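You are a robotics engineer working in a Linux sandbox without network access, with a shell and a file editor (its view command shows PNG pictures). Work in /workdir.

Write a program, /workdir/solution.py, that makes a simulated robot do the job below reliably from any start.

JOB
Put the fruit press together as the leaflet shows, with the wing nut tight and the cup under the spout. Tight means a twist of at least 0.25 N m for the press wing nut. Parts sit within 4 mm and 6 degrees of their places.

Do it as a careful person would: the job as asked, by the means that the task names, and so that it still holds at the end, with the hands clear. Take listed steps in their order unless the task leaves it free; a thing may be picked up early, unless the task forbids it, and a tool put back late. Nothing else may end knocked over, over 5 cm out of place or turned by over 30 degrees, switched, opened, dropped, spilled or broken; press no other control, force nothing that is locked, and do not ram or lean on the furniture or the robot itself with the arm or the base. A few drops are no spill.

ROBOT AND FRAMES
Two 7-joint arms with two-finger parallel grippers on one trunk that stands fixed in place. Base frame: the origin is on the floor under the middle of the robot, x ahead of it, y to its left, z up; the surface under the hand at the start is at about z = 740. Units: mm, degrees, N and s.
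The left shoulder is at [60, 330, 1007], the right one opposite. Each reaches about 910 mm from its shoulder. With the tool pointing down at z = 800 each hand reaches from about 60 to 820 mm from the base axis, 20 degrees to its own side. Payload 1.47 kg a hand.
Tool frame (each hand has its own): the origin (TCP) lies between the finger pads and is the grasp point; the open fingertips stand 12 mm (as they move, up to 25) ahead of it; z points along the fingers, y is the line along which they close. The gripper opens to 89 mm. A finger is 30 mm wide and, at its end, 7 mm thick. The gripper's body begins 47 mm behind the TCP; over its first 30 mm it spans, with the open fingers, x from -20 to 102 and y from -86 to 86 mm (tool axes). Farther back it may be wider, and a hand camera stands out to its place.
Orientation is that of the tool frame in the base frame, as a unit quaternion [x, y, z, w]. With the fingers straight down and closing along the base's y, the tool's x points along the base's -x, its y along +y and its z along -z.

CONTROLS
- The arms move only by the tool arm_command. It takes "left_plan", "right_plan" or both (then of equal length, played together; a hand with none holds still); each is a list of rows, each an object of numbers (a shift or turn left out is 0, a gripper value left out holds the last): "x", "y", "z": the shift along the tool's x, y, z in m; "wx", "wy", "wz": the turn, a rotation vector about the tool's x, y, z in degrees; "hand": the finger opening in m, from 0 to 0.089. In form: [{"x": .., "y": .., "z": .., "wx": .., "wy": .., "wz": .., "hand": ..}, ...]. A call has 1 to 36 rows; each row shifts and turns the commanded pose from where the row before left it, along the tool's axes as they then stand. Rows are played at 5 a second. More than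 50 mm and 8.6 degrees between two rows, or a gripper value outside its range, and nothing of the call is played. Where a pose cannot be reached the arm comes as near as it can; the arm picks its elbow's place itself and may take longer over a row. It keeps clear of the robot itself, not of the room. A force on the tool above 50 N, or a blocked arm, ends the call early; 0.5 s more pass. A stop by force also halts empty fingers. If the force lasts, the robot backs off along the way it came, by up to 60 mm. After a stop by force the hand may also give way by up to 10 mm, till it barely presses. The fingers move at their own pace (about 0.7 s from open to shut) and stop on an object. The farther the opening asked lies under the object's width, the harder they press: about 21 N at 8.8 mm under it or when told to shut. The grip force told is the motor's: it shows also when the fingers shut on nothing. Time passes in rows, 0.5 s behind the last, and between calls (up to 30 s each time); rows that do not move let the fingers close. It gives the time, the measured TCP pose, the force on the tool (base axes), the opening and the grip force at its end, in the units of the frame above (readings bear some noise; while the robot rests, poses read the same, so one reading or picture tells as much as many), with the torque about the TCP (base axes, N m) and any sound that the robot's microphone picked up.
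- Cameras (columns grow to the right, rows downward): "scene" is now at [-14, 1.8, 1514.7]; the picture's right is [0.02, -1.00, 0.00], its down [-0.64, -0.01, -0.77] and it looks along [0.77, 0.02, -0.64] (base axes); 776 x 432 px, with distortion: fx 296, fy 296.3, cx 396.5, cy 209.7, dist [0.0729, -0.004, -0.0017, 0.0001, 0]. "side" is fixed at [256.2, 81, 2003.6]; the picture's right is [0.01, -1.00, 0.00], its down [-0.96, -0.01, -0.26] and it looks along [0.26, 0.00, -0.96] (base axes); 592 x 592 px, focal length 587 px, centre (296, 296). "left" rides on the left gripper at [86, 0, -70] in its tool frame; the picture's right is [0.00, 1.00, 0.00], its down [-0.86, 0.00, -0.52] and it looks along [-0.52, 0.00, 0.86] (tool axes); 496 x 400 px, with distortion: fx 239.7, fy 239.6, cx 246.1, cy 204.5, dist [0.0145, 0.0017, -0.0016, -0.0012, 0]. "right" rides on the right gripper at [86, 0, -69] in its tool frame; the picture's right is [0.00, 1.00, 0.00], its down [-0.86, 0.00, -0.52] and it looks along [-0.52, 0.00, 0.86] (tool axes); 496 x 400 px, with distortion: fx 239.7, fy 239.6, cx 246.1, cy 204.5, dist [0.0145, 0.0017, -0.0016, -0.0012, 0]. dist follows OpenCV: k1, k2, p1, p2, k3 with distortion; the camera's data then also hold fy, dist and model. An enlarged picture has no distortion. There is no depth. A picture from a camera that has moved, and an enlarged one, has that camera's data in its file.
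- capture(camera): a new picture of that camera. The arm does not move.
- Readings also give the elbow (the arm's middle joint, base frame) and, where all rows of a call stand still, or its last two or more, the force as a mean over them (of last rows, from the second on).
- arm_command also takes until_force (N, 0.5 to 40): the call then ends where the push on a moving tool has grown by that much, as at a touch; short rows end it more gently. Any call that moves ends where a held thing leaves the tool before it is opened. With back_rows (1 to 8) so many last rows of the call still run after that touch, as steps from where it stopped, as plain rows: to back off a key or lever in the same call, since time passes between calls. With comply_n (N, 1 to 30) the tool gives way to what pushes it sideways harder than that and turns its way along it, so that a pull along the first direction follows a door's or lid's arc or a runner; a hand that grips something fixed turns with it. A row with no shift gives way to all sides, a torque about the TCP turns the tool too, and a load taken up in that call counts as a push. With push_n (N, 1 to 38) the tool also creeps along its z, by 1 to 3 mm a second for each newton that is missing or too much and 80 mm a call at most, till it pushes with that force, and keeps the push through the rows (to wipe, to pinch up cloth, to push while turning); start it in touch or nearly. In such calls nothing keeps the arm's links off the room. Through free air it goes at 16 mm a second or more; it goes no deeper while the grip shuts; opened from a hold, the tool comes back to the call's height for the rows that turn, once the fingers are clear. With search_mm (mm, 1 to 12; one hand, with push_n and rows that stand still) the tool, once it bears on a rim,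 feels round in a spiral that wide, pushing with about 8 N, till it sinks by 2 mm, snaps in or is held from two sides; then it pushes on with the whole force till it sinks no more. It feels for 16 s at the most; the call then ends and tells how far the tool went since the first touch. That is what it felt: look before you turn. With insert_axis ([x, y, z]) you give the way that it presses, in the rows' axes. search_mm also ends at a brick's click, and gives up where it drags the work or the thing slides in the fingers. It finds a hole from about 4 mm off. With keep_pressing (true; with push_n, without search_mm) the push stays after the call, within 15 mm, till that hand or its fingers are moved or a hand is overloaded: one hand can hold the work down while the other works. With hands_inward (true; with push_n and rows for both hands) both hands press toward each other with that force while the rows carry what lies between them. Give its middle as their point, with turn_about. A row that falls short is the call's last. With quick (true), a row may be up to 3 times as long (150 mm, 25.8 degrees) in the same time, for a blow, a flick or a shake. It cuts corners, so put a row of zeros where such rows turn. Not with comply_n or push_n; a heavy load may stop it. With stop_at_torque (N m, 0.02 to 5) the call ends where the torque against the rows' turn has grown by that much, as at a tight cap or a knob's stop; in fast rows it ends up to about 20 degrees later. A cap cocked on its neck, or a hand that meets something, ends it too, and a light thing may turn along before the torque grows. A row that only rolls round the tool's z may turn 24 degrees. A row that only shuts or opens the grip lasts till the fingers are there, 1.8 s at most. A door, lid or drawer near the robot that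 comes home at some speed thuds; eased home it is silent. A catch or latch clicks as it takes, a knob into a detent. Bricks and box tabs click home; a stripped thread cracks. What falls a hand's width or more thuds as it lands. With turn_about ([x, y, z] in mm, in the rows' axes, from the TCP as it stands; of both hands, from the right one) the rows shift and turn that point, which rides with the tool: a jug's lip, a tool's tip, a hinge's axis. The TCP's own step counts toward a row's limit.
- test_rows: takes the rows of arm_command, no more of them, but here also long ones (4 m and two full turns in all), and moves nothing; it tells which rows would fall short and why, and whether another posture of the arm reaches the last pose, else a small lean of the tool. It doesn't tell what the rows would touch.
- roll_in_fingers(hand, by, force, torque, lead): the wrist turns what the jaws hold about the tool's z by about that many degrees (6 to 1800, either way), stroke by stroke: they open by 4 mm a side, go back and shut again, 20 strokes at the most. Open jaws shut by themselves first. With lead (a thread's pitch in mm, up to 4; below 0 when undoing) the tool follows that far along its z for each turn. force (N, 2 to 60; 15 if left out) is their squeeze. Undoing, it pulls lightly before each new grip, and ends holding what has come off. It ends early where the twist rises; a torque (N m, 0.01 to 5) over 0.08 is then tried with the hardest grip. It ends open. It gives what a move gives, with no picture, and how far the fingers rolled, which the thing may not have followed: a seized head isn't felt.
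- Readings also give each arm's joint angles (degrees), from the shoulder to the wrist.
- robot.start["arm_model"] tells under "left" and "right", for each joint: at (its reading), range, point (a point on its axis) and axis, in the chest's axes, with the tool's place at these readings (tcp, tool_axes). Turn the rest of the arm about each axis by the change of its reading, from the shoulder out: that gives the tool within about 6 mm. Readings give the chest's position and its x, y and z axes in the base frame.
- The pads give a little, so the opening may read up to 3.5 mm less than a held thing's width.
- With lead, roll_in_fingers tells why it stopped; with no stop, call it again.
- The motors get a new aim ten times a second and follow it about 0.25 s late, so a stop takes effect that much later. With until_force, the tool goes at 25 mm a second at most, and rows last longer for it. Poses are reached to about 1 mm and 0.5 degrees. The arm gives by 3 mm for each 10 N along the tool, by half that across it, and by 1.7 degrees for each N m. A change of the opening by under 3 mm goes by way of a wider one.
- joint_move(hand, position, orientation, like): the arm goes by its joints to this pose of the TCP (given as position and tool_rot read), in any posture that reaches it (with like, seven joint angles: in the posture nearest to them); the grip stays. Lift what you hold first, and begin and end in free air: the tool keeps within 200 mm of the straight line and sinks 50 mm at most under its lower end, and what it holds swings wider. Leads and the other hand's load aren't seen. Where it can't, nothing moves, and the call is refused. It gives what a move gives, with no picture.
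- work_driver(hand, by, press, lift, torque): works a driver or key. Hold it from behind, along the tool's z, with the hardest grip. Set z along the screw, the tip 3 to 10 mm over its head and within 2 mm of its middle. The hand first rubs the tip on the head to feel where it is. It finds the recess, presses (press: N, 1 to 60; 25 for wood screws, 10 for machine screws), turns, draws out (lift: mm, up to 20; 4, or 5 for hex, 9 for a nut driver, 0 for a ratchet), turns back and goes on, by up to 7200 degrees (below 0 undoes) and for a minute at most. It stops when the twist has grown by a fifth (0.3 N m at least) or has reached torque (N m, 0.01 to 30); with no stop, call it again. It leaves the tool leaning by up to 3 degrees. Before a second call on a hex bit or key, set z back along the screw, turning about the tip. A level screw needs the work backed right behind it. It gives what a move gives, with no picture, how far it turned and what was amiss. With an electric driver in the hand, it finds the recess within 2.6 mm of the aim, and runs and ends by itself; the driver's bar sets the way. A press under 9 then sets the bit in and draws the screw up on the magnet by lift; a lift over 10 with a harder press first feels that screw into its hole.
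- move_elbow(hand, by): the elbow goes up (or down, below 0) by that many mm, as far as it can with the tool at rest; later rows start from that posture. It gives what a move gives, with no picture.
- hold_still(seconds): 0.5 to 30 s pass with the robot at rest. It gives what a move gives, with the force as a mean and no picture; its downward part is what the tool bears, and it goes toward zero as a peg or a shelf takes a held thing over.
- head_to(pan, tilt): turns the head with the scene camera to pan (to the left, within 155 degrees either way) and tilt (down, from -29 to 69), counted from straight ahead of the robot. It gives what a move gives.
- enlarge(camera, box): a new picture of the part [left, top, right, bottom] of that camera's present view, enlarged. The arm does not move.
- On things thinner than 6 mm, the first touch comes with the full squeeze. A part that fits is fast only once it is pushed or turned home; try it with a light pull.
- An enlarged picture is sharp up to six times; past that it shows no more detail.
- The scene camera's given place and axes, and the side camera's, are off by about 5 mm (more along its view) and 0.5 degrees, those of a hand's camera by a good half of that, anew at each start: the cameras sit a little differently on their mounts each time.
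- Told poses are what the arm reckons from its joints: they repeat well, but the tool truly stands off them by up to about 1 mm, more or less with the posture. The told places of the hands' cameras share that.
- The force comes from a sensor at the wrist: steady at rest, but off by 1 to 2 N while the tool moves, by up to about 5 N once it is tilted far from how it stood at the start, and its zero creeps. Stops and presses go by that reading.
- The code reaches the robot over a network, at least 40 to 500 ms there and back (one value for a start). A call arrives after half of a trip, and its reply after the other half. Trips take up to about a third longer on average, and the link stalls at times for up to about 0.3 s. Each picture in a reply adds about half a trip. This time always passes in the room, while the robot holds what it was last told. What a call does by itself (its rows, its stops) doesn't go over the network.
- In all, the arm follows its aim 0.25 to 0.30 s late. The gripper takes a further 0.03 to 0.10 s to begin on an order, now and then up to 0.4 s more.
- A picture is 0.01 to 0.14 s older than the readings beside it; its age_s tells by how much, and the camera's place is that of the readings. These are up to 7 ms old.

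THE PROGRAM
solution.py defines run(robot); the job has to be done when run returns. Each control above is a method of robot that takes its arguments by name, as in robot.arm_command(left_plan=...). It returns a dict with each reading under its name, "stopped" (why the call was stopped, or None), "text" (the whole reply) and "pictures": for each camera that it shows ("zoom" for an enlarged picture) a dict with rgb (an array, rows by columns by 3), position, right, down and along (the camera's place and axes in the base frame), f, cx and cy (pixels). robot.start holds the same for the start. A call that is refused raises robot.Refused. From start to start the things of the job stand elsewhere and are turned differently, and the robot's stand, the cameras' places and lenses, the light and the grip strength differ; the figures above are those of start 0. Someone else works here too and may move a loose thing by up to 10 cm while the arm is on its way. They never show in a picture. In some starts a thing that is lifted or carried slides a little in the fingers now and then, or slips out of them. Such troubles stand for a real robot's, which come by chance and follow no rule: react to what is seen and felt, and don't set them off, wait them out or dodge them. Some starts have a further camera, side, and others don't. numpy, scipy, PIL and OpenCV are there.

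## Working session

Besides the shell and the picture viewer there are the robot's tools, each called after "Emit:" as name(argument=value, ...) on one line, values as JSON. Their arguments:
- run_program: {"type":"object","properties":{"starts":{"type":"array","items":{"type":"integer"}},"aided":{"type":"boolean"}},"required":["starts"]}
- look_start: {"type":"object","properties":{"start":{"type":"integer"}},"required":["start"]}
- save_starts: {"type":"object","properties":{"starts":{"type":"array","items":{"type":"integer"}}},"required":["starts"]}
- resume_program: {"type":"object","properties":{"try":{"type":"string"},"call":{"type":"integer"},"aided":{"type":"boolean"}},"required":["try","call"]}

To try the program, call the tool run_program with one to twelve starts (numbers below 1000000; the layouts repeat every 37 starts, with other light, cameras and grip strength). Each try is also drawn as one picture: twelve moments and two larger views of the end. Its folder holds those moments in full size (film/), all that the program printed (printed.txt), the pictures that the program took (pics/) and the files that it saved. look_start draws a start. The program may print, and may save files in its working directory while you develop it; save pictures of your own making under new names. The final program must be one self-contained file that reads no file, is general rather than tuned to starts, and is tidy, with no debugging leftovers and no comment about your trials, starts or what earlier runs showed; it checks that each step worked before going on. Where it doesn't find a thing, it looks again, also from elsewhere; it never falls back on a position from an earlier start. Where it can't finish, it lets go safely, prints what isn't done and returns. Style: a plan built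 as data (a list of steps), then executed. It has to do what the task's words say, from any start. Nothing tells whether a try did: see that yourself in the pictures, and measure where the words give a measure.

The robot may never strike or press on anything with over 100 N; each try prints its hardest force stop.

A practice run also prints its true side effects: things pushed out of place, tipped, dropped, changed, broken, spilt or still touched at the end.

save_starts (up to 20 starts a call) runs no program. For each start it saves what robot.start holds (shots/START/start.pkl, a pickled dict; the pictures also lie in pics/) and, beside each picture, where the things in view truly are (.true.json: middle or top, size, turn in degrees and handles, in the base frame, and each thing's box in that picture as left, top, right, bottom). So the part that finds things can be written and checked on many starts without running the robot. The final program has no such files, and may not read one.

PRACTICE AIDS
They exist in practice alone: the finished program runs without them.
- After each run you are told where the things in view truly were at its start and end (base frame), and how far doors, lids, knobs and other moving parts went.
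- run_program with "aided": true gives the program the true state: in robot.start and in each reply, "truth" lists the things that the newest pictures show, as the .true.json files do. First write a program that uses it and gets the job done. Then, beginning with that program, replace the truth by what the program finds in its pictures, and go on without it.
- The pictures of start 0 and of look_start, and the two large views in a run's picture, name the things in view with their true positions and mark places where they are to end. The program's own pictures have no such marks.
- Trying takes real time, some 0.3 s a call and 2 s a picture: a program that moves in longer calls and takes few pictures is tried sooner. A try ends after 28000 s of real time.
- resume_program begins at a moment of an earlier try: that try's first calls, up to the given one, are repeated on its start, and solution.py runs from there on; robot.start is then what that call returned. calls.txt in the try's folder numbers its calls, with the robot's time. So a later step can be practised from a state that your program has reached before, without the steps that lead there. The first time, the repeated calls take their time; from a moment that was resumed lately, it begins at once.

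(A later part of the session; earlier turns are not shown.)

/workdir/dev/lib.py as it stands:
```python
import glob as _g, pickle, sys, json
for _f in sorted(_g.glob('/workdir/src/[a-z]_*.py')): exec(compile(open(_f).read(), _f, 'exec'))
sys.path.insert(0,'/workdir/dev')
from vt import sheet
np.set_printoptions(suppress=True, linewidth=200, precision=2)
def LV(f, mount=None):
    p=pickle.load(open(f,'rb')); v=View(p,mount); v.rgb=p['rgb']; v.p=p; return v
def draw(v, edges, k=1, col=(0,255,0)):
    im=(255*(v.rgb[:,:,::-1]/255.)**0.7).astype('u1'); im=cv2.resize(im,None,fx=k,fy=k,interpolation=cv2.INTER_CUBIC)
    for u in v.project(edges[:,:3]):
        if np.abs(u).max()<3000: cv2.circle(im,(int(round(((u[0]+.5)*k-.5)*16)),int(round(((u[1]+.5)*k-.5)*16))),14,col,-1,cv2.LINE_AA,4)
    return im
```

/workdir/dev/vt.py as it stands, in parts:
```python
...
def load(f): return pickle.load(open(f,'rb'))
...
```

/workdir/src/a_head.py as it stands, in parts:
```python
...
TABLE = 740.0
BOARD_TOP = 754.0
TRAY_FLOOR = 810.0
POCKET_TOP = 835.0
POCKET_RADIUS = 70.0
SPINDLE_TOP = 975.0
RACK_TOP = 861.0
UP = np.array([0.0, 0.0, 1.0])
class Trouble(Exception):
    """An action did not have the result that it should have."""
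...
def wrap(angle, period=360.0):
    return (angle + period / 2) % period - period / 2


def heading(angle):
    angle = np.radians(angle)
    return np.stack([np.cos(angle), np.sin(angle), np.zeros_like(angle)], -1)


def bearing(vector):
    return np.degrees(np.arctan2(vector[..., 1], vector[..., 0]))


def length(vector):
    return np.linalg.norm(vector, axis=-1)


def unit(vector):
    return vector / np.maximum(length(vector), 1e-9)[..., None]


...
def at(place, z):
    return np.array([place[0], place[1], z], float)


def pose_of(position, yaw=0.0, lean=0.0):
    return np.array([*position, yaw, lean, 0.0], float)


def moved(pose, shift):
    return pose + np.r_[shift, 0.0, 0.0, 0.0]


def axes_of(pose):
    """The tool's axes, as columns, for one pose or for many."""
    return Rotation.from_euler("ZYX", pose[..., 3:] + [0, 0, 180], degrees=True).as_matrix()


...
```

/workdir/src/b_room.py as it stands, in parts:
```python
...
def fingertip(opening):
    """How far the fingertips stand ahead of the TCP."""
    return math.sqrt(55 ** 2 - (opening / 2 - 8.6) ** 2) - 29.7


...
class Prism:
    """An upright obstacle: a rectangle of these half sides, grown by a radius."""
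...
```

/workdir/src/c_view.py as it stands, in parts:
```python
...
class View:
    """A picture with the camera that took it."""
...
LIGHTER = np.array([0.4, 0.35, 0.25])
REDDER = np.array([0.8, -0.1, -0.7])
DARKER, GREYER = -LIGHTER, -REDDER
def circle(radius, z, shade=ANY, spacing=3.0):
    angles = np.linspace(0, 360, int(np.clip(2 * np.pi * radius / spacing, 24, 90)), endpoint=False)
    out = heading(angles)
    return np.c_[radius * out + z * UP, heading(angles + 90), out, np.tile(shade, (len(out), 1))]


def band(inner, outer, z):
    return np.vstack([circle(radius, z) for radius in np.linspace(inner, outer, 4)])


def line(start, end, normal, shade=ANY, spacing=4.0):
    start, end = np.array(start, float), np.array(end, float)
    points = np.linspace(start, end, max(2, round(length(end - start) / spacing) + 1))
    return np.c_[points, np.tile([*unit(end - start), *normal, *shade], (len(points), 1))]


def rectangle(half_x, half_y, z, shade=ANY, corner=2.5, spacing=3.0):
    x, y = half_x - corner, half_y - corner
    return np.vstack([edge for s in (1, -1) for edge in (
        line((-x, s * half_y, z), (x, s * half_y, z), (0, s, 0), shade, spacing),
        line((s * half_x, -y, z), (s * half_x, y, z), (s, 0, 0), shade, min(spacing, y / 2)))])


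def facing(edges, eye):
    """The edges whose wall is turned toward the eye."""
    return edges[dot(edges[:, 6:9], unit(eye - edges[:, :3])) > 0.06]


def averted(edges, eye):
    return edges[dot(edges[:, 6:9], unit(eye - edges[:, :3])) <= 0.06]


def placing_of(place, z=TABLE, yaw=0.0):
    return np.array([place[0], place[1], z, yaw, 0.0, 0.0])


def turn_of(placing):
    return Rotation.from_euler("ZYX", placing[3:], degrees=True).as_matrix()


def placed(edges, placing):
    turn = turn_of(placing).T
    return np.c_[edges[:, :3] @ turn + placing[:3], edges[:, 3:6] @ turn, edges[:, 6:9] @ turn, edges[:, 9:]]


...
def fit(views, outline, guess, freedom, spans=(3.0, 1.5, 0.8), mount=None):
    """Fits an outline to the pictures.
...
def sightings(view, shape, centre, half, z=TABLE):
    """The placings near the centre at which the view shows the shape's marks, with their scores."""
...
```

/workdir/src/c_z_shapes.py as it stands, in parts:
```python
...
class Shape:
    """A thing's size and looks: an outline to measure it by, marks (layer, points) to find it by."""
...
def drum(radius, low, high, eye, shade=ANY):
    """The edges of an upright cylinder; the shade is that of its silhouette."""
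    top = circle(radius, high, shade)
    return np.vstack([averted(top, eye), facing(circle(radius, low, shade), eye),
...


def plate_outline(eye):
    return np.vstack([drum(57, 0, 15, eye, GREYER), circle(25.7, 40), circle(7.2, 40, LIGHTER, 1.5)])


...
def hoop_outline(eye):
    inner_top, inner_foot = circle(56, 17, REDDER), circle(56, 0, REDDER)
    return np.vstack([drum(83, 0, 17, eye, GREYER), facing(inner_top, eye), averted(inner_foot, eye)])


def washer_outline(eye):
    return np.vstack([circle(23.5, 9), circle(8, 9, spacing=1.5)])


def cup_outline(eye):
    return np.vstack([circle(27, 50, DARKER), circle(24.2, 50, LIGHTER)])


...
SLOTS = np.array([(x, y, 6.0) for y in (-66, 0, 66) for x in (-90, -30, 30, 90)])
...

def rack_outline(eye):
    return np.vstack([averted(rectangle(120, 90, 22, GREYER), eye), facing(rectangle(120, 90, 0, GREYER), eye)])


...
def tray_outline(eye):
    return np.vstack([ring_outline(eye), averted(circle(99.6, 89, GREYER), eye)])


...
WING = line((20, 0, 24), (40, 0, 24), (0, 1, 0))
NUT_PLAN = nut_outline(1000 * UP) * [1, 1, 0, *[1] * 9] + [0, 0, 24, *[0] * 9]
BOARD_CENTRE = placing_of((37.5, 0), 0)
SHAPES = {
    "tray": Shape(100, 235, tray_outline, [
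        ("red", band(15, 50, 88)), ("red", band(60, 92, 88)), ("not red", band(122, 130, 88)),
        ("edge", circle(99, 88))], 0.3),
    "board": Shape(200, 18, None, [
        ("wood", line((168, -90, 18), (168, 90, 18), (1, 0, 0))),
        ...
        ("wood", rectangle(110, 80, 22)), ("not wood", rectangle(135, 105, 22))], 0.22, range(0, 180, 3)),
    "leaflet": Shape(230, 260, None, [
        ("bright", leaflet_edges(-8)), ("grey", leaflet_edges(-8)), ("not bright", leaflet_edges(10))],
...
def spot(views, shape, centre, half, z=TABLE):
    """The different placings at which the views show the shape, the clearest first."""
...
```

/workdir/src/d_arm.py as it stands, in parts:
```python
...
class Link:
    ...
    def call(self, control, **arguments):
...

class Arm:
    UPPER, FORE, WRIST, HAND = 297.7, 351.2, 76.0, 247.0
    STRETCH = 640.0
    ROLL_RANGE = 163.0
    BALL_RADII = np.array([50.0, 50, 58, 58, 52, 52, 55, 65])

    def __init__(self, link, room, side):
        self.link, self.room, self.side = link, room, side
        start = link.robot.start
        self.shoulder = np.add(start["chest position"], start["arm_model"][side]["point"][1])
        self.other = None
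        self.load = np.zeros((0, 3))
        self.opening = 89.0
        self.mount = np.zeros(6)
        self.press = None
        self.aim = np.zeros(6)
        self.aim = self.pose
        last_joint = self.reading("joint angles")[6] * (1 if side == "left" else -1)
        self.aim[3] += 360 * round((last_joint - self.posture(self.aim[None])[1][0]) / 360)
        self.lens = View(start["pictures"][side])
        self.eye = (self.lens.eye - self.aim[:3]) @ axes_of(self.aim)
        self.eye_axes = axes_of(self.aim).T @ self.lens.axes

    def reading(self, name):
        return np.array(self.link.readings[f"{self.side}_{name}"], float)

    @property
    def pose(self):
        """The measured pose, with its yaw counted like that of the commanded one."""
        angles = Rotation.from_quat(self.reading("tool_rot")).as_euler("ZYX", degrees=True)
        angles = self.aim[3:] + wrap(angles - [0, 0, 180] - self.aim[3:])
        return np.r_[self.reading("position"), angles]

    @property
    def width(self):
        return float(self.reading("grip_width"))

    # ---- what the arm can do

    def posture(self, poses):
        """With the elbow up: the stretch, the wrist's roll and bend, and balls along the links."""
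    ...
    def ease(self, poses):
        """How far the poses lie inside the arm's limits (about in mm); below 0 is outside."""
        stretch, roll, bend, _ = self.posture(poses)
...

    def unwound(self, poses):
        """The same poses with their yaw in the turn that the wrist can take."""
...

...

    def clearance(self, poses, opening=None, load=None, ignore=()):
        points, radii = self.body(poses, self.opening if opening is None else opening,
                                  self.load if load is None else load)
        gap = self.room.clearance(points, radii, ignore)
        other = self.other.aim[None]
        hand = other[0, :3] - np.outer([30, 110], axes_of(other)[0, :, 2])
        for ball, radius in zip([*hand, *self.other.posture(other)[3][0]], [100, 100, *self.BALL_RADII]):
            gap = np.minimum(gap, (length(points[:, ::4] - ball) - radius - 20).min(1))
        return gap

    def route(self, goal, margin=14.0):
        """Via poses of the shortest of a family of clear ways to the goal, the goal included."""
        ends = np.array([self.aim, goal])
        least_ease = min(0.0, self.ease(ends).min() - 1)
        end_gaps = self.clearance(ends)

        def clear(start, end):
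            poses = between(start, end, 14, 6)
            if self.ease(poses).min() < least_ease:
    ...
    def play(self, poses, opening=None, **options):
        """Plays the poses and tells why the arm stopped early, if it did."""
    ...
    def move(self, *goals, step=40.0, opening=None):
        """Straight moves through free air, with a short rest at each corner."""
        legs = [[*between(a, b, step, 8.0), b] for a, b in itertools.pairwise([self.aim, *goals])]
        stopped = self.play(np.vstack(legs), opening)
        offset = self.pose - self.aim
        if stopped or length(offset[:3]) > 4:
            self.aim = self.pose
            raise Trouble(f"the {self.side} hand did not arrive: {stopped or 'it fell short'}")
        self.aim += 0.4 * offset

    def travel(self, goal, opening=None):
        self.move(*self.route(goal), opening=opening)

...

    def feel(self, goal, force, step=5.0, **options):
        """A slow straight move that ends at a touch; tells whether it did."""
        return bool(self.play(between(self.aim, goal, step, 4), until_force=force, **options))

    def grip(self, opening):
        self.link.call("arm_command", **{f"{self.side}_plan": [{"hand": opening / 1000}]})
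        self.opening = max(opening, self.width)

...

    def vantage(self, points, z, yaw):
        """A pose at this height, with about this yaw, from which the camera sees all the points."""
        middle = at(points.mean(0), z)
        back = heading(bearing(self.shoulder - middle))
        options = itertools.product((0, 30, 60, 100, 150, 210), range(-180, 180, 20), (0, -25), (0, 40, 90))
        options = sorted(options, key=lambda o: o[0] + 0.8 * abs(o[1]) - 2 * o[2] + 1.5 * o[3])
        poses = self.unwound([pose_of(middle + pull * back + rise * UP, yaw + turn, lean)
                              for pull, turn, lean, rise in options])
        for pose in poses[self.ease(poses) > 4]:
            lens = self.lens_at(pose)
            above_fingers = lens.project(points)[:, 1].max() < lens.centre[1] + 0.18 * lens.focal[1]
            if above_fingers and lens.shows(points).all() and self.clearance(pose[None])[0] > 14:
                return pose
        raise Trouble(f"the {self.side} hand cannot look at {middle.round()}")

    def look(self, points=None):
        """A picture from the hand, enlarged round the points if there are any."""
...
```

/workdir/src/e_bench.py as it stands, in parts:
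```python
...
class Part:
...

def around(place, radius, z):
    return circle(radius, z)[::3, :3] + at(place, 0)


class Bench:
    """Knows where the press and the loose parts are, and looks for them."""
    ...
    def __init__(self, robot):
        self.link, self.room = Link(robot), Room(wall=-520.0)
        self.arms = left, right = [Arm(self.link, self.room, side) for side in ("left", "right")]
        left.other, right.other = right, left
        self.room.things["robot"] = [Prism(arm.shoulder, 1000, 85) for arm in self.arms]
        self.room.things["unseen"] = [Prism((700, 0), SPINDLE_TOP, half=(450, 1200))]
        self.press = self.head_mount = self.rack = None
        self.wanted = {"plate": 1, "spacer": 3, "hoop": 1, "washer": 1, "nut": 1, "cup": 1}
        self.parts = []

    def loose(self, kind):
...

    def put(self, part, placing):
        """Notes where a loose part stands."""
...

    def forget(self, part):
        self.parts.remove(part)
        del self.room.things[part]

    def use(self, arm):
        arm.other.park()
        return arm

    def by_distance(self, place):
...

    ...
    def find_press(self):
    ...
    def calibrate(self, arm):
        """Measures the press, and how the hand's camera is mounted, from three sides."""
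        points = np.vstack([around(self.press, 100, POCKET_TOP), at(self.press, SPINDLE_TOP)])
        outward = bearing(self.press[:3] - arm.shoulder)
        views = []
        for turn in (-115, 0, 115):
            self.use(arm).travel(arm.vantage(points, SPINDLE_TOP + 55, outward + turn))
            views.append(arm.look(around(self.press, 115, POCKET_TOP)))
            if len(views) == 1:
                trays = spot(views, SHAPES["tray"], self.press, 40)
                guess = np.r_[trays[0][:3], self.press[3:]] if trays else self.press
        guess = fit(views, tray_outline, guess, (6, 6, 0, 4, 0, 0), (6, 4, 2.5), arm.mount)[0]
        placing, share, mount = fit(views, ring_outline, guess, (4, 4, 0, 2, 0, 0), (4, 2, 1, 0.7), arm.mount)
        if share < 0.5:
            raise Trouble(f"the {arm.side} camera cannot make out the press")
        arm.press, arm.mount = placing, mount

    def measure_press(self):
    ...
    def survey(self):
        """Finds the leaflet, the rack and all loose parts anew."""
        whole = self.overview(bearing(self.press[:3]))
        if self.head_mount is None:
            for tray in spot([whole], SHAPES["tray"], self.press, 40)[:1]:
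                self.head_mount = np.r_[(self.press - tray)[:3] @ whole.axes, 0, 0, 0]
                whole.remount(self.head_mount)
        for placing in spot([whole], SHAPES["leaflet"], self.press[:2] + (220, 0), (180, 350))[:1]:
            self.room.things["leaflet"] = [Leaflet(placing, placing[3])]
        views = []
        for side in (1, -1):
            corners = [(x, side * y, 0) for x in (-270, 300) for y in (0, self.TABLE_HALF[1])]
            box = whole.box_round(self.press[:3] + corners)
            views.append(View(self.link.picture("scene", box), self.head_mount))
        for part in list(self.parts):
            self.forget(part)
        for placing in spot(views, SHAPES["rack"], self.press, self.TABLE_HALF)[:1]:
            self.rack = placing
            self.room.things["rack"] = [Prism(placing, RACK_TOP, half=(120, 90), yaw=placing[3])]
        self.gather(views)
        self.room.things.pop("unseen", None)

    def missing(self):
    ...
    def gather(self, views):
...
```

View /workdir/tmp/s.png

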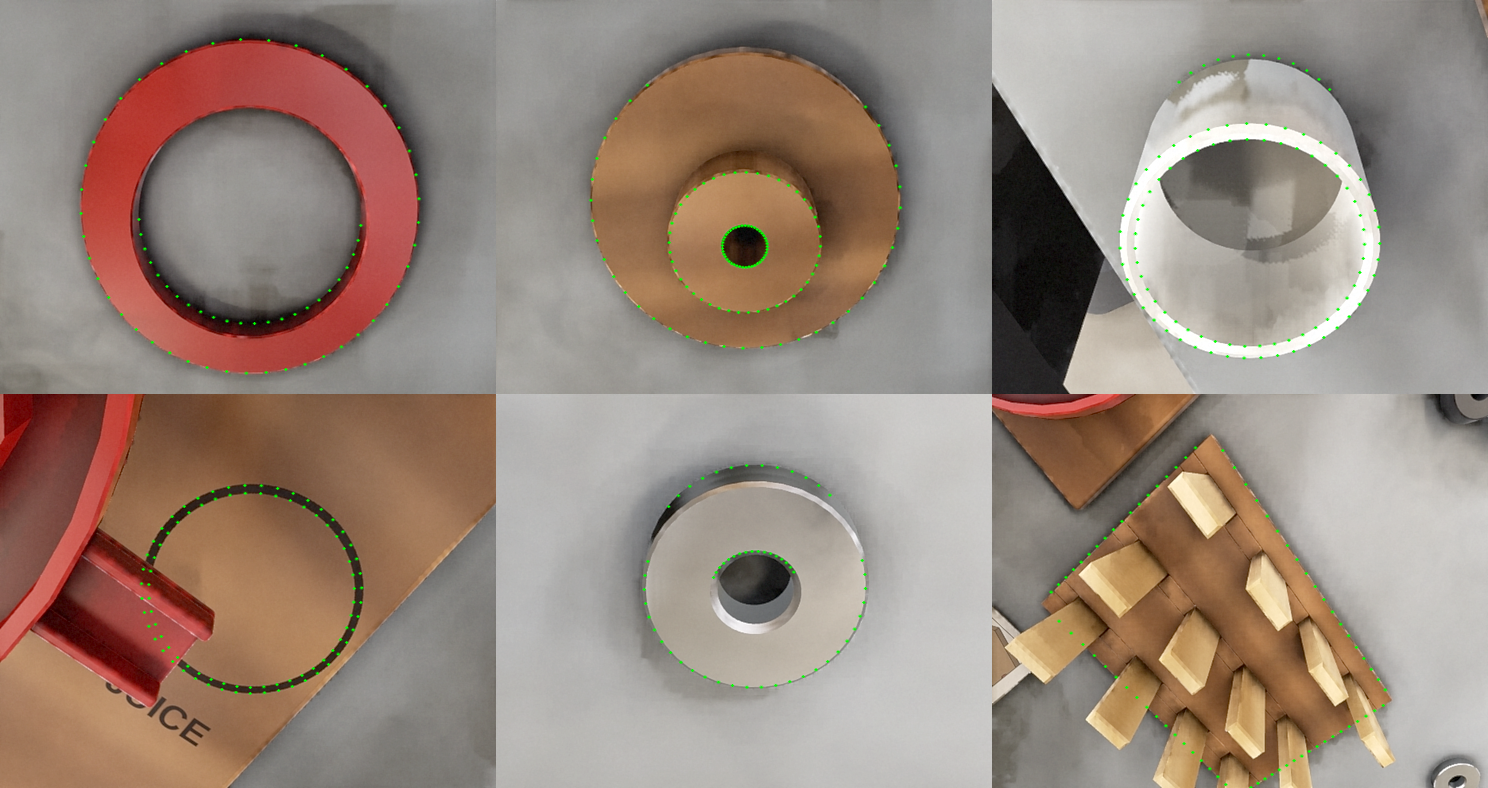

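```bash
cd /workdir
python3 - <<'E'
import re
s=open('src/a_head.py').read()
s=s.replace("BOARD_TOP = 754.0","BOARD_TOP = 756.0").replace("POCKET_TOP = 835.0","POCKET_FLOOR = 815.0\nPOCKET_TOP = 834.0").replace("RACK_TOP = 861.0","CUP_DISTANCE = 145.0")
open('src/a_head.py','w').write(s)

s=open('src/c_z_shapes.py').read()
s=s.replace("circle(25.7, 40), circle(7.2, 40, LIGHTER, 1.5)","circle(25.2, 40), circle(7.4, 40, LIGHTER, 1.5)")
s=s.replace("circle(56, 17, REDDER), circle(56, 0, REDDER)","circle(58, 14.5, REDDER), circle(58, 0, REDDER)").replace("drum(83, 0, 17, eye, GREYER)","drum(83, 0, 14.5, eye, GREYER)")
s=s.replace("circle(23.5, 9), circle(8, 9, spacing=1.5)","circle(22, 11.7), circle(8.4, 11.5, spacing=1.5)")
s=s.replace("circle(27, 50, DARKER), circle(24.2, 50, LIGHTER)","circle(27, 52, DARKER), circle(23.9, 52, LIGHTER)")
s=s.replace("averted(rectangle(120, 90, 22, GREYER), eye), facing(rectangle(120, 90, 0, GREYER), eye)","averted(rectangle(120.8, 88.5, 19, GREYER), eye),\n                      facing(rectangle(120.8, 88.5, 0, GREYER), eye)")
s=s.replace("averted(circle(99.6, 89, GREYER), eye)","averted(circle(100, 88.3, GREYER), eye)")
a=s.index("SLOTS = "); b=s.index("def rack_outline"); s=s[:a]+s[b:]
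a=s.index('    "board"'); b=s.index('    "leaflet"')
s=s[:a]+'''    "board": Shape(200, 16, None, [
        ("wood", line((168, -90, 16), (168, 90, 16), (1, 0, 0))),
        ("not wood", placed(rectangle(152, 115, 16), BOARD_CENTRE)),
        ("edge", placed(rectangle(142.5, 105, 16), BOARD_CENTRE))], 0.05, range(0, 360, 2)),
    "plate": Shape(57, 40, plate_outline, [
        ("wood", band(10, 50, 15)), ("not pale", band(10, 50, 15)), ("not wood", band(70, 76, 15)),
        ("edge", np.vstack([circle(57, 15), circle(25, 40), circle(7.5, 40)]))], 0.35),
    "spacer": Shape(26, 30, spacer_outline, [
        ("pale", band(12, 22, 30)), ("not bright", band(0, 4, 30)),
        ("edge", circle(26, 30)), ("edge", circle(8, 30))], 0.42),
    "hoop": Shape(83, 15, hoop_outline, [
        ("red", band(62, 79, 15)), ("not red", band(5, 38, 15)),
        ("edge", np.vstack([circle(83, 15), circle(58, 15)]))], 0.4),
    "washer": Shape(22.5, 12, washer_outline, [
        ("grey", band(10, 21, 12)), ("not dark", band(12, 19, 12)),
        ("edge", circle(22.3, 12)), ("edge", circle(8, 12))], 0.36),
    "cup": Shape(27, 52, cup_outline, [
        ("grey", band(5, 25, 52)), ("bright", circle(25.5, 52)),
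        ("edge", np.vstack([circle(28, 52), circle(23, 52)]))], 0.55),
    "nut": Shape(46, 32, nut_outline, [
        ("dark", band(4, 13, 24)), ("grey", band(4, 13, 24)),
        ("dark", WING), ("dark", placed(WING, placing_of((0, 0), 0, 180))),
        ("not dark", rectangle(58, 36, 24)), ("edge", NUT_PLAN)], 0.45, range(0, 180, 10)),
    "slat": Shape(15, 115, slat_outline, [], 1.0),
    "rack": Shape(150, 121, rack_outline, [
        ("wood", np.vstack([rectangle(110, 78, 19), rectangle(60, 40, 19)])),
        ("not wood", rectangle(138, 106, 19)), ("edge", rectangle(121, 88.5, 19))], 0.12, range(0, 180, 3)),
'''+s[b:]
open('src/c_z_shapes.py','w').write(s)

s=open('src/d_arm.py').read()
s=s.replace('''        self.press = None
''','''        self.press = None
        self.parked = False
''')
a=s.index("    def travel("); b=s.index("    def feel(")
s=s[:a]+'''    def swing(self, pose):
        """A move by the joints, high over the table, that ends with the elbow up."""
        stretch, roll, bend, balls = (value[0] for value in self.posture(pose[None]))
        outward, upper = bearing(balls[2] + balls[3] - 2 * self.shoulder), balls[-1] - self.shoulder
        tilt = math.degrees(math.atan2(upper @ heading(outward), upper[2]))
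        knee = math.acos((self.UPPER ** 2 + self.FORE ** 2 - stretch ** 2) / (2 * self.UPPER * self.FORE))
        like = [-self.sign * outward, tilt - 10, 0, 203 - math.degrees(knee), 0, bend, self.sign * roll]
        reply = self.link.call("joint_move", hand=self.side, position=pose[:3].tolist(),
                               orientation=Rotation.from_matrix(axes_of(pose)).as_quat().tolist(),
                               like=[float(angle) for angle in like])
        self.aim = pose.copy()
        self.arrive(reply["stopped"])

    def aloft(self, pose):
        """The pose high over this one from which the arm may swing."""
        offset = at(pose - [*self.shoulder, 0, 0, 0], 0)
        place = self.shoulder + unit(offset) * np.clip(length(offset), 300, 520)
        return self.unwound(pose_of(at(place, 1130), pose[3]))[0]

    def travel(self, goal, opening=None):
        if self.parked:
            self.parked = False
            self.swing(self.aloft(goal))
        self.move(*self.route(goal), opening=opening)
        if length(self.reading("elbow") - self.posture(self.aim[None])[3][0, -1]) > 70:
            self.link.call("move_elbow", hand=self.side, by=200.0)

    def park(self):
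        """Takes the hand up and as far to its own side as the room lets it."""
        angles = self.sign * np.array([65.0, 45.0, 25.0, 10.0, 0.0])
        poses = np.array([pose_of(at(self.shoulder + 300 * heading(a), 1200), a, -15) for a in angles])
        pose = poses[np.argmax(self.room.clearance(*self.body(poses, 89.0, self.load)))]
        if length(pose - self.aim) > 10:
            if self.aim[2] < 1100:
                self.move(*self.route(self.aloft(self.aim)))
            self.swing(pose)
        self.parked = True

'''+s[b:]
s=s.replace('''        stopped = self.play(np.vstack(legs), opening)
        offset''','''        self.arrive(self.play(np.vstack(legs), opening))

    def arrive(self, stopped):
        offset''')
s=s.replace('''        last_joint = self.reading("joint angles")[6] * (1 if side == "left" else -1)
''','''        last_joint = self.reading("joint angles")[6] * self.sign
''').replace('''        self.other = None
''','''        self.sign = 1 if side == "left" else -1
        self.other = None
''')
s=s.replace('''    def clearance(self, poses, opening=None, load=None, ignore=()):''','''    def clearance(self, poses):''').replace('''        points, radii = self.body(poses, self.opening if opening is None else opening,
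                                  self.load if load is None else load)
        gap = self.room.clearance(points, radii, ignore)''','''        points, radii = self.body(poses, self.opening, self.load)
        gap = self.room.clearance(points, radii)''')
s=s.replace('''    def route(self''','''    def merit(self, ways, opening, ignore=()):
        """How well the empty hand could follow each way (ways by poses by 6); below 0 it cannot."""
        merit = np.minimum(self.ease(ways.reshape(-1, 6)).reshape(ways.shape[:2]).min(1) - 2, 45)
        able = merit > 0
        if able.any():
            body = self.body(ways[able].reshape(-1, 6), opening, NO_LOAD)
            gaps = self.room.clearance(*body, ("table", *ignore)).reshape(-1, ways.shape[1]).min(1)
            merit[able] = np.minimum(merit[able], 2.5 * (gaps - 2.5))
        return merit

    def route(self''')
s=s.replace("self.load = np.zeros((0, 3))","self.load = NO_LOAD").replace("class Arm:","NO_LOAD = np.zeros((0, 3))\n\n\nclass Arm:")
s=s.replace('''    def grip(self, opening):''','''    def search(self, push, reach):
        """Presses down and feels round for an opening."""
        down = (-UP @ axes_of(self.aim)).tolist()
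        self.link.call("arm_command", **{f"{self.side}_plan": [{}, {}]},
                       push_n=push, search_mm=reach, insert_axis=down)
        self.aim = moved(self.pose, -0.3 * push * UP)

    def grip(self, opening):''')
s=s.replace('''    @property
    def width(self):''','''    @property
    def force(self):
        return self.reading("force")

    @property
    def width(self):''')
open('src/d_arm.py','w').write(s)

s=open('src/e_bench.py').read()
s=s.replace('''def around(place''','''SLOTS = [(x, y, 6.0) for y in (-66, 0, 66) for x in (-90, -30, 30, 90)]


def around(place''')
s=s.replace("self.press = self.head_mount = self.rack = None","self.press = self.head_mount = self.rack = None\n        self.slats = {Part(\"slat\", None): slot for slot in SLOTS}")
s=s.replace('''    def use(self, arm):
        arm.other.park()
''','''    def put_rack(self, placing):
        if self.rack is not None:
            placing[3] = self.rack[3] + wrap(placing[3] - self.rack[3], 180)
        self.rack = placing
        self.room.things["rack"] = [Prism(placing, TABLE + 19, half=(121, 89), yaw=placing[3])]
        for slat, slot in self.slats.items():
            slat.placing = placing + np.r_[turn_of(placing) @ slot, 0, 0, 0]
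        self.room.things["slats"] = [Prism(slat.placing, slat.placing[2] + 115, half=(14.5, 5), yaw=placing[3])
                                     for slat in self.slats]

    def use(self, arm):
        arm.other.park()
        if abs(arm.reading("joint angles")[2]) > 80:
            arm.park()
''')
s=s.replace('''        for turn in (-115, 0, 115):
            self.use(arm).travel(arm.vantage(points, SPINDLE_TOP + 55, outward + turn))
''','''        for turn, aside, z in ((-115, 0, 1020), (0, 85, 1070), (115, 0, 1020)):
            shift = aside * heading(outward + 90 * np.sign(wrap(self.press[3] - outward)))
            self.use(arm).travel(arm.vantage(points, z, outward + turn, shift))
''')
s=s.replace('''            self.rack = placing
            self.room.things["rack"] = [Prism(placing, RACK_TOP, half=(120, 90), yaw=placing[3])]
        self.gather(views)
        self.room.things.pop("unseen", None)
''','''            self.put_rack(placing)
        self.gather(views)
        self.room.things.pop("unseen", None)
        for offset in itertools.product((160, -150), (0, 240, -240, 460, -460)):
            if self.missing():
                self.gather([self.peek(self.press[:2] + offset)])

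    def peek(self, place):
        """A wide picture from above of what the head may not see."""
        arm = self.use(self.by_distance(place)[0])
        arm.travel(arm.vantage(around(place, 70, TABLE), 1010, bearing(at(place, 0) - arm.shoulder)), 89)
        return arm.look()
''')
s+='''
    def locate_rack(self, arm):
        points = around(self.rack, 110, TABLE)
        self.use(arm).travel(arm.vantage(points, 1030, bearing(self.rack[:3] - arm.shoulder)))
        view = arm.look()
        for guess in spot([view], SHAPES["rack"], self.rack, 130):
            placing, share, _ = fit([view], rack_outline, guess, (5, 5, 0, 3, 0, 0), (6, 3, 1.5))
            if share > 0.2:
                return self.put_rack(placing)
        raise Trouble("the rack is not where it was")

    def locate(self, arm, part, yaw):
        """Measures a part from close by, and follows it if it has been moved."""
        shape = SHAPES[part.kind]
        others = [other.placing for other in self.parts if other is not part]
        for turn in (0, 0, 90):
            top = part.placing[2] + shape.height
            points = around(part.placing, shape.radius + 18, top - 5)
            self.use(arm).travel(arm.vantage(points, top + 60 + shape.radius, yaw + turn))
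            view = arm.look(points)
            for guess in spot([view], shape, part.placing, 16, part.placing[2]):
                placing, share, _ = fit([view], shape.outline, guess, (3, 3, 0, 6 * (part.kind == "nut"), 0, 0))
                if share > 0.4:
                    return self.put(part, placing)
            for guess in spot([arm.look()], shape, part.placing, 130):
                if all(length(guess[:2] - other[:2]) > 35 for other in others):
                    self.put(part, guess)
                    break
        raise Trouble(f"the {part.kind} is not where it was")

    def locate_slat(self, arm, slat, yaw):
        for _ in range(2):
            points = np.vstack([around(slat.placing, 28, z) for z in (800, 861)])
            self.use(arm).travel(arm.vantage(points, 945, yaw), 36)
            placing, share, _ = fit([arm.look(points)], slat_outline, slat.placing, (2, 2, 0, 2, 0, 0), (4, 2, 1))
            if share > 0.45:
                slat.placing = placing
                return
            self.locate_rack(arm)
        raise Trouble("a slat is not in its slot")
'''
open('src/e_bench.py','w').write(s)
s=open('src/d_arm.py').read()
s=s.replace("def vantage(self, points, z, yaw):","def vantage(self, points, z, yaw, shift=0.0):").replace("middle = at(points.mean(0), z)\n","middle = at(points.mean(0), z) + shift\n")
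open('src/d_arm.py','w').write(s)
E
cat > src/f_job.py <<'E'


# ---------------------------------------------------------------------------- handling

@dataclass
class Grip:
    """A hold on a part. The offset leads from the part's foot to the TCP: along the tool's
    heading, across it and up. The fingertips' lowest corner stands `low` over the foot."""
    offset: np.ndarray
    lean: float
    width: float
    low: float

    def pose(self, foot, yaw):
        along, across, up = self.offset
        return pose_of(foot[:3] + along * heading(yaw) + across * heading(yaw + 90) + up * UP, yaw, self.lean)


# For each part: the width where it is gripped, the fingertips' height, the grip's place across.
HOLDS = {"plate": (50, 17, [0]), "spacer": (52, 4, [0]), "washer": (45, 2.5, [0]), "nut": (32.6, 3, [0]),
         "hoop": (27, 1.5, [70, -70]), "cup": (54, 27, [0]), "slat": (10, 99, [0])}
LEANS = (0, -12, -25, -38, -50, 20, 32, 40)


def grips_for(kind):
    width, low, sides = HOLDS[kind]
    tip, grips = fingertip(width), []
    for lean, across in itertools.product(LEANS, sides):
        cos, sin, _ = heading(lean)
        along = tip * sin - np.clip(0.6 * lean, -12, 12) * cos
        if kind == "slat":
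            spread = 16 * abs(sin) / cos - min(32 * cos, 16 * cos / max(abs(sin), 0.01))
            along = tip * sin - np.sign(lean) * (16 * cos + spread / 2)
        grips.append(Grip(np.array([along, across, low + tip * cos + 16 * abs(sin)]), lean, width, low))
    return grips


def ways(arm, grip, foot, yaws, shifts):
    """For each yaw, the poses that hold the part at these shifts from this place."""
    poses = arm.unwound([grip.pose(foot, yaw) for yaw in yaws])
    return poses[:, None] + np.pad(np.array(shifts, float), ((0, 0), (0, 3)))


def best_way(arm, grip, foot, yaws, shifts, ignore=()):
    """The merit and the yaw of the most comfortable of these ways."""
    options = ways(arm, grip, foot, yaws, shifts)
    merit = arm.merit(options, min(grip.width + 26, 89), ignore)
    twist = np.abs(wrap(options[:, 0, 3] - bearing(foot[:3] - arm.shoulder)))
    best = np.argmax(np.where(merit > 0, merit + 10 - twist / 18, merit))
    return merit[best], options[best, 0, 3]


@dataclass
class Target:
    """Where a part's foot is to go, from which shifts it gets there, and with which tool yaws."""
    foot: np.ndarray
    shifts: list
    yaws: Sequence = range(0, 360, 10)
    ignore: tuple = ()


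@dataclass
class Hold:
    arm: Arm
    part: Part
    grip: Grip


class Job:
    def __init__(self, robot):
        self.bench = Bench(robot)
        self.room = self.bench.room
        self.hold = None
        self.stack_top = TRAY_FLOOR
        self.pockets = list(range(12))
        self.room.things["basket"] = []

    def look_around(self):
        if self.bench.press is None:
            self.bench.find_press()
        if all(arm.press is None for arm in self.bench.arms):
            self.bench.measure_press()
        self.bench.survey()

    def press_for(self, arm):
        return self.bench.press if arm.press is None else arm.press

    # ---- taking and leaving

    def source(self, part):
        """The part's own place, as a target for the hand."""
        if part.kind == "slat":
            return Target(part.placing, [(0, 0, 0), (0, 0, 128)], part.placing[3] + np.array([0, 180]), ("slats",))
        yaws = part.placing[3] + np.array([0, 180]) if part.kind == "nut" else range(0, 360, 10)
        return Target(part.placing, [(0, 0, 0), (0, 0, 45)], yaws, (part,))

    @staticmethod
    def rate(arm, grip, target):
        return best_way(arm, grip, target.foot, target.yaws, target.shifts, target.ignore)

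    def choose(self, parts, target):
        """The hold that best serves both the place of one of the parts and the target."""
        options = []
        for arm in self.bench.arms:
            for grip in grips_for(parts[0].kind):
                there = self.rate(arm, grip, target)[0]
                for part in parts if there > 0 else ():
                    merit = min(there, self.rate(arm, grip, self.source(part))[0])
                    if merit > 0:
                        options.append((merit - 0.5 * abs(grip.lean) - 6 * arm.parked, Hold(arm, part, grip)))
        return max(options, key=lambda option: option[0])[1] if options else None

    def take(self, hold):
        arm, part, grip = hold.arm, hold.part, hold.grip
        shape = SHAPES[part.kind]
        locate = self.bench.locate_slat if part.kind == "slat" else self.bench.locate
        locate(arm, part, self.rate(arm, grip, self.source(part))[1])
        source = self.source(part)
        merit, yaw = self.rate(arm, grip, source)
        if merit <= 0:
            raise Trouble(f"the {part.kind} has moved out of the hand's way")
        goal = grip.pose(part.placing, yaw)
        gate = moved(goal, (shape.height - grip.low + 9) * UP)
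        arm.travel(gate, min(grip.width + 24, 89))
        if arm.feel(goal, 5):
            arm.move(gate)
            raise Trouble(f"the fingers met something on their way to the {part.kind}")
        arm.grip(0)
        if not self.holds(hold):
            arm.grip(min(grip.width + 24, 89))
            arm.move(gate)
            raise Trouble(f"the fingers missed the {part.kind}")
        pose = arm.pose
        offset = pose[:3] - part.placing[:3]
        hold.grip = Grip(np.array([offset @ heading(pose[3]), grip.offset[1], offset[2]]), pose[4],
                         grip.width, grip.low)
        arm.load = (self.extent(part) - pose[:3]) @ axes_of(pose)
        self.hold = hold
        self.bench.forget(part)
        arm.move(moved(goal, source.shifts[-1]))
        self.check_hold()

    @staticmethod
    def extent(part):
        shape = SHAPES[part.kind]
        rims = [rectangle(14.5, 5, z, corner=0, spacing=8) if part.kind == "slat" else circle(shape.radius, z)[::2]
                for z in np.linspace(0, shape.height, 2 + int(shape.height // 50))]
        return placed(np.vstack(rims), part.placing)[:, :3]

    @staticmethod
    def holds(hold):
        return -4.5 < hold.arm.width - hold.grip.width < 2.5

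    def check_hold(self):
        if not self.holds(self.hold):
            raise Trouble(f"the {self.hold.part.kind} slipped out of the fingers")

    def fetch(self, kind, target):
        """Takes up a part of this kind in a hold that can bring it to the target."""
        parts = self.bench.loose(kind)
        if not parts:
            raise Trouble(f"no {kind} is in sight")
        hold = self.choose(parts, target)
        if hold is None:
            raise Trouble(f"no hand can bring the {kind} to the press")
        self.take(hold)
        return hold.arm

    def bring(self, target):
        """Carries the held part to the target's last shift; gives the pose at the target."""
        arm, grip = self.hold.arm, self.hold.grip
        seat = grip.pose(target.foot, self.rate(arm, grip, target)[1])
        arm.travel(moved(seat, target.shifts[-1]))
        self.check_hold()
        return seat

    def release(self, spare, rise):
        arm, grip = self.hold.arm, self.hold.grip
        arm.grip(grip.width + spare)
        arm.load, self.hold = NO_LOAD, None
        arm.move(moved(arm.aim, rise * UP))

    def insert(self, seat, force):
        """Lowers the held part onto its seat, feeling round for the way in if it lands on a rim."""
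        arm = self.hold.arm
        for searched in (False, True):
            arm.feel(np.r_[arm.aim[:2], seat[2] - 4, arm.aim[3:]], force)
            self.check_hold()
            if arm.pose[2] < seat[2] + 2.5:
                return
            if not searched:
                arm.search(force, 7)
        raise Trouble(f"the {self.hold.part.kind} does not go home")

    # ---- the steps

    def thread(self, kind):
        """Puts a plate, spacer or washer over the spindle."""
        def target(press):
            return Target(at(press, self.stack_top), [(0, 0, 0), (0, 0, SPINDLE_TOP + 10 - self.stack_top)],
                          ignore=("stack",))

        arm = self.fetch(kind, target(self.bench.press))
        seat = self.bring(target(self.press_for(arm)))
        self.insert(seat, 10)
        self.stack_top += SHAPES[kind].height
        self.bench.wanted[kind] -= 1
        self.room.things["stack"] = [Prism(self.bench.press, self.stack_top, 26)]
        self.release(20, SPINDLE_TOP + 10 - self.stack_top + 20)

    def pocket(self, press, index, gate=(0, 0, 0)):
        out = press[3] + 30 * index
        above = (POCKET_TOP + 12 - POCKET_FLOOR) * UP
        shift = gate[0] * heading(out) + gate[1] * heading(out + 90) + gate[2] * UP
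        return Target(at(press[:3] + POCKET_RADIUS * heading(out), POCKET_FLOOR),
                      [(0, 0, 0), above, above + shift], (out + 90, out - 90), ("press", "stack", "basket"))

    def choose_slat(self):
        """The hold for the next pocket, such that the other slats can reach the other pockets."""
        slats = list(self.bench.slats)
        holds = [(arm, grip) for arm in self.bench.arms for grip in grips_for("slat") if grip.lean < 35]
        takes = np.array([[self.rate(*hold, self.source(slat))[0] for slat in slats] for hold in holds])
        puts = np.array([[self.rate(*hold, self.pocket(self.bench.press, index))[0] for index in self.pockets]
                         for hold in holds])
        merit = np.minimum(takes[:, :, None], puts[:, None])
        cost = np.array([0.5 * abs(grip.lean) + 10 * arm.parked for arm, grip in holds])[:, None, None]
        merit = np.where(merit > 0, merit - cost, -1000)
        nearness = [-length(slat.placing[:2] - self.bench.press[:2]) / 100 for slat in slats]
        rows, columns = linear_sum_assignment(merit.max(0) + np.outer(nearness, np.array(self.pockets) == self.pockets[0]),
                                              maximize=True)
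        row = rows[np.argmin(columns)]
        if merit[:, row, 0].max() == -1000:
            raise Trouble("no hand can bring a slat to the next pocket")
        arm, grip = holds[np.argmax(merit[:, row, 0])]
        return Hold(arm, slats[row], grip)

    def stand_slat(self):
        hold = self.choose_slat()
        arm, index = hold.arm, self.pockets[0]
        if len(self.bench.slats) == 12:
            self.bench.locate_rack(arm)
        self.take(hold)
        press = self.press_for(arm)
        for gate in ((0, 0, 100), (10, 34, 0), (38, 0, 0), (0, 0, 0)):
            target = self.pocket(press, index, gate)
            merit, yaw = self.rate(arm, hold.grip, target)
            if merit > 0 and arm.clearance(moved(hold.grip.pose(target.foot, yaw), target.shifts[-1])[None])[0] > 9:
                break
        seat = self.bring(target)
        arm.move(moved(seat, target.shifts[1]), step=20)
        self.insert(seat, 6)
        self.pockets.remove(index)
        self.room.things["basket"].append(Prism(target.foot, POCKET_FLOOR + 115, half=(14.5, 5), yaw=seat[3]))
        self.release(9, 32)
E
python3 - <<'E'
s=open('/workdir/src/e_bench.py').read()
s=s.replace('''        self.parts.remove(part)
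        del self.room.things[part]
''','''        if part in self.slats:
            del self.slats[part]
            self.put_rack(self.rack)
        else:
            self.parts.remove(part)
            del self.room.things[part]
''')
open('/workdir/src/e_bench.py','w').write(s)
E
cat > dev/layouts.py <<'E'
# builds tmp/layouts.pkl from the saved starts (dev only)
exec(open('/workdir/dev/lib.py').read())
out={}
for n in range(20):
    tr=json.load(open(_g.glob(f'shots/{n}/pics/*side*.true.json')[0]))['things']
    b=[t for t in tr if 'base' in t['name']][0]; S=placing_of(at(b['centre'],0)-37.5*heading(b['yaw']),yaw=b['yaw'])
    sl=[t for t in tr if 'slat' in t['name']]
    st=pickle.load(open(f'shots/{n}/start.pkl','rb'))
    vs=[View(st['pictures'][k]) for k in ('side','left','right','scene')]
    d={'press':S,'rack':placing_of(np.mean([t['centre'] for t in sl],0),yaw=sl[0]['yaw']),'leaflet':spot(vs[:1],SHAPES['leaflet'],S[:2]+(220,0),(180,350))[:1]}
    for k,c in {"plate": 1, "spacer": 3, "hoop": 1, "washer": 1, "nut": 1, "cup": 1}.items(): d[k]=spot(vs,SHAPES[k],S,Bench.TABLE_HALF)[:c]
    rk=sorted([x for v in vs[::3] for x in sightings(v,SHAPES['rack'],S,Bench.TABLE_HALF)],key=lambda x:-x[0])
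    print(n,len(sl),{k:len(v) for k,v in d.items() if isinstance(v,list) and len(v)!=(3 if k=='spacer' else 1)},['%.2f(%d,%d,%d)'%(s,*(p-d['rack'])[:2],wrap(p[3]-d['rack'][3],180)) for s,p in rk[:4]])
    out[n]=d
pickle.dump(out,open('tmp/layouts.pkl','wb'))
E
time python3 dev/layouts.py
```

```text
0 12 {} ['0.53(6,-3,-1)', '0.44(6,-6,-1)', '0.20(37,-379,89)', '0.14(12,-295,-1)']
1 12 {} ['0.68(-4,-4,0)', '0.44(-1,7,0)', '0.28(-14,-340,-12)', '0.16(-42,-331,-12)']
2 12 {} ['0.61(-2,2,0)', '0.20(-30,-349,-90)', '0.19(22,-26,-87)', '0.18(-14,-302,-3)']
3 12 {} ['0.65(0,7,-1)', '0.36(15,17,-1)', '0.19(-72,-337,86)', '0.17(-65,-299,-1)']
4 12 {'cup': 0} ['0.52(10,-10,-1)', '0.49(0,-1,-1)', '0.21(-93,-273,86)']
5 12 {} ['0.49(7,5,-1)', '0.43(13,8,-1)', '0.16(-14,-301,2)']
6 12 {} ['0.56(1,4,1)', '0.28(-14,-1,1)', '0.25(-20,-321,-8)', '0.18(4,-359,85)']
7 12 {} ['0.45(3,1,0)', '0.42(9,8,0)', '0.28(-59,-236,3)']
8 12 {} ['0.77(2,0,0)', '0.45(2,-2,0)', '0.23(-91,-353,24)', '0.19(-76,-385,-66)']
9 12 {} ['0.37(13,5,-2)', '0.30(-2,5,4)', '0.29(-115,-254,-5)', '0.22(-87,-301,79)']
10 12 {} ['0.71(-3,-2,2)', '0.27(12,13,-1)', '0.25(-132,-381,62)', '0.23(-110,-369,-25)']
11 12 {} ['0.75(5,2,1)', '0.48(-6,6,1)', '0.21(8,-363,-89)']
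12 12 {} ['0.53(2,2,0)', '0.42(0,5,0)', '0.22(-19,-370,78)', '0.18(-47,-342,-9)']
13 12 {} ['0.55(9,1,2)', '0.41(3,-2,-1)', '0.25(-62,-400,-88)', '0.19(-81,-406,89)']
14 12 {} ['0.70(7,5,1)', '0.44(16,5,1)', '0.21(-48,-333,-5)', '0.21(-61,-374,82)']
15 12 {} ['0.55(6,1,2)', '0.44(-15,11,2)', '0.20(37,-374,89)']
16 12 {} ['0.73(0,5,1)', '0.42(12,8,1)', '0.20(72,-389,-89)', '0.12(354,-405,-14)']
17 12 {} ['0.61(4,3,0)', '0.29(17,3,0)', '0.24(61,-360,84)', '0.19(39,-309,-6)']
18 12 {} ['0.63(4,1,0)', '0.38(4,11,0)', '0.32(29,-327,3)']
19 12 {} ['0.40(-3,7,2)', '0.31(2,7,2)', '0.22(-85,-318,-10)', '0.18(-31,-356,83)']
real	4m4.565s
user	4m0.959s
sys	0m3.668s
```

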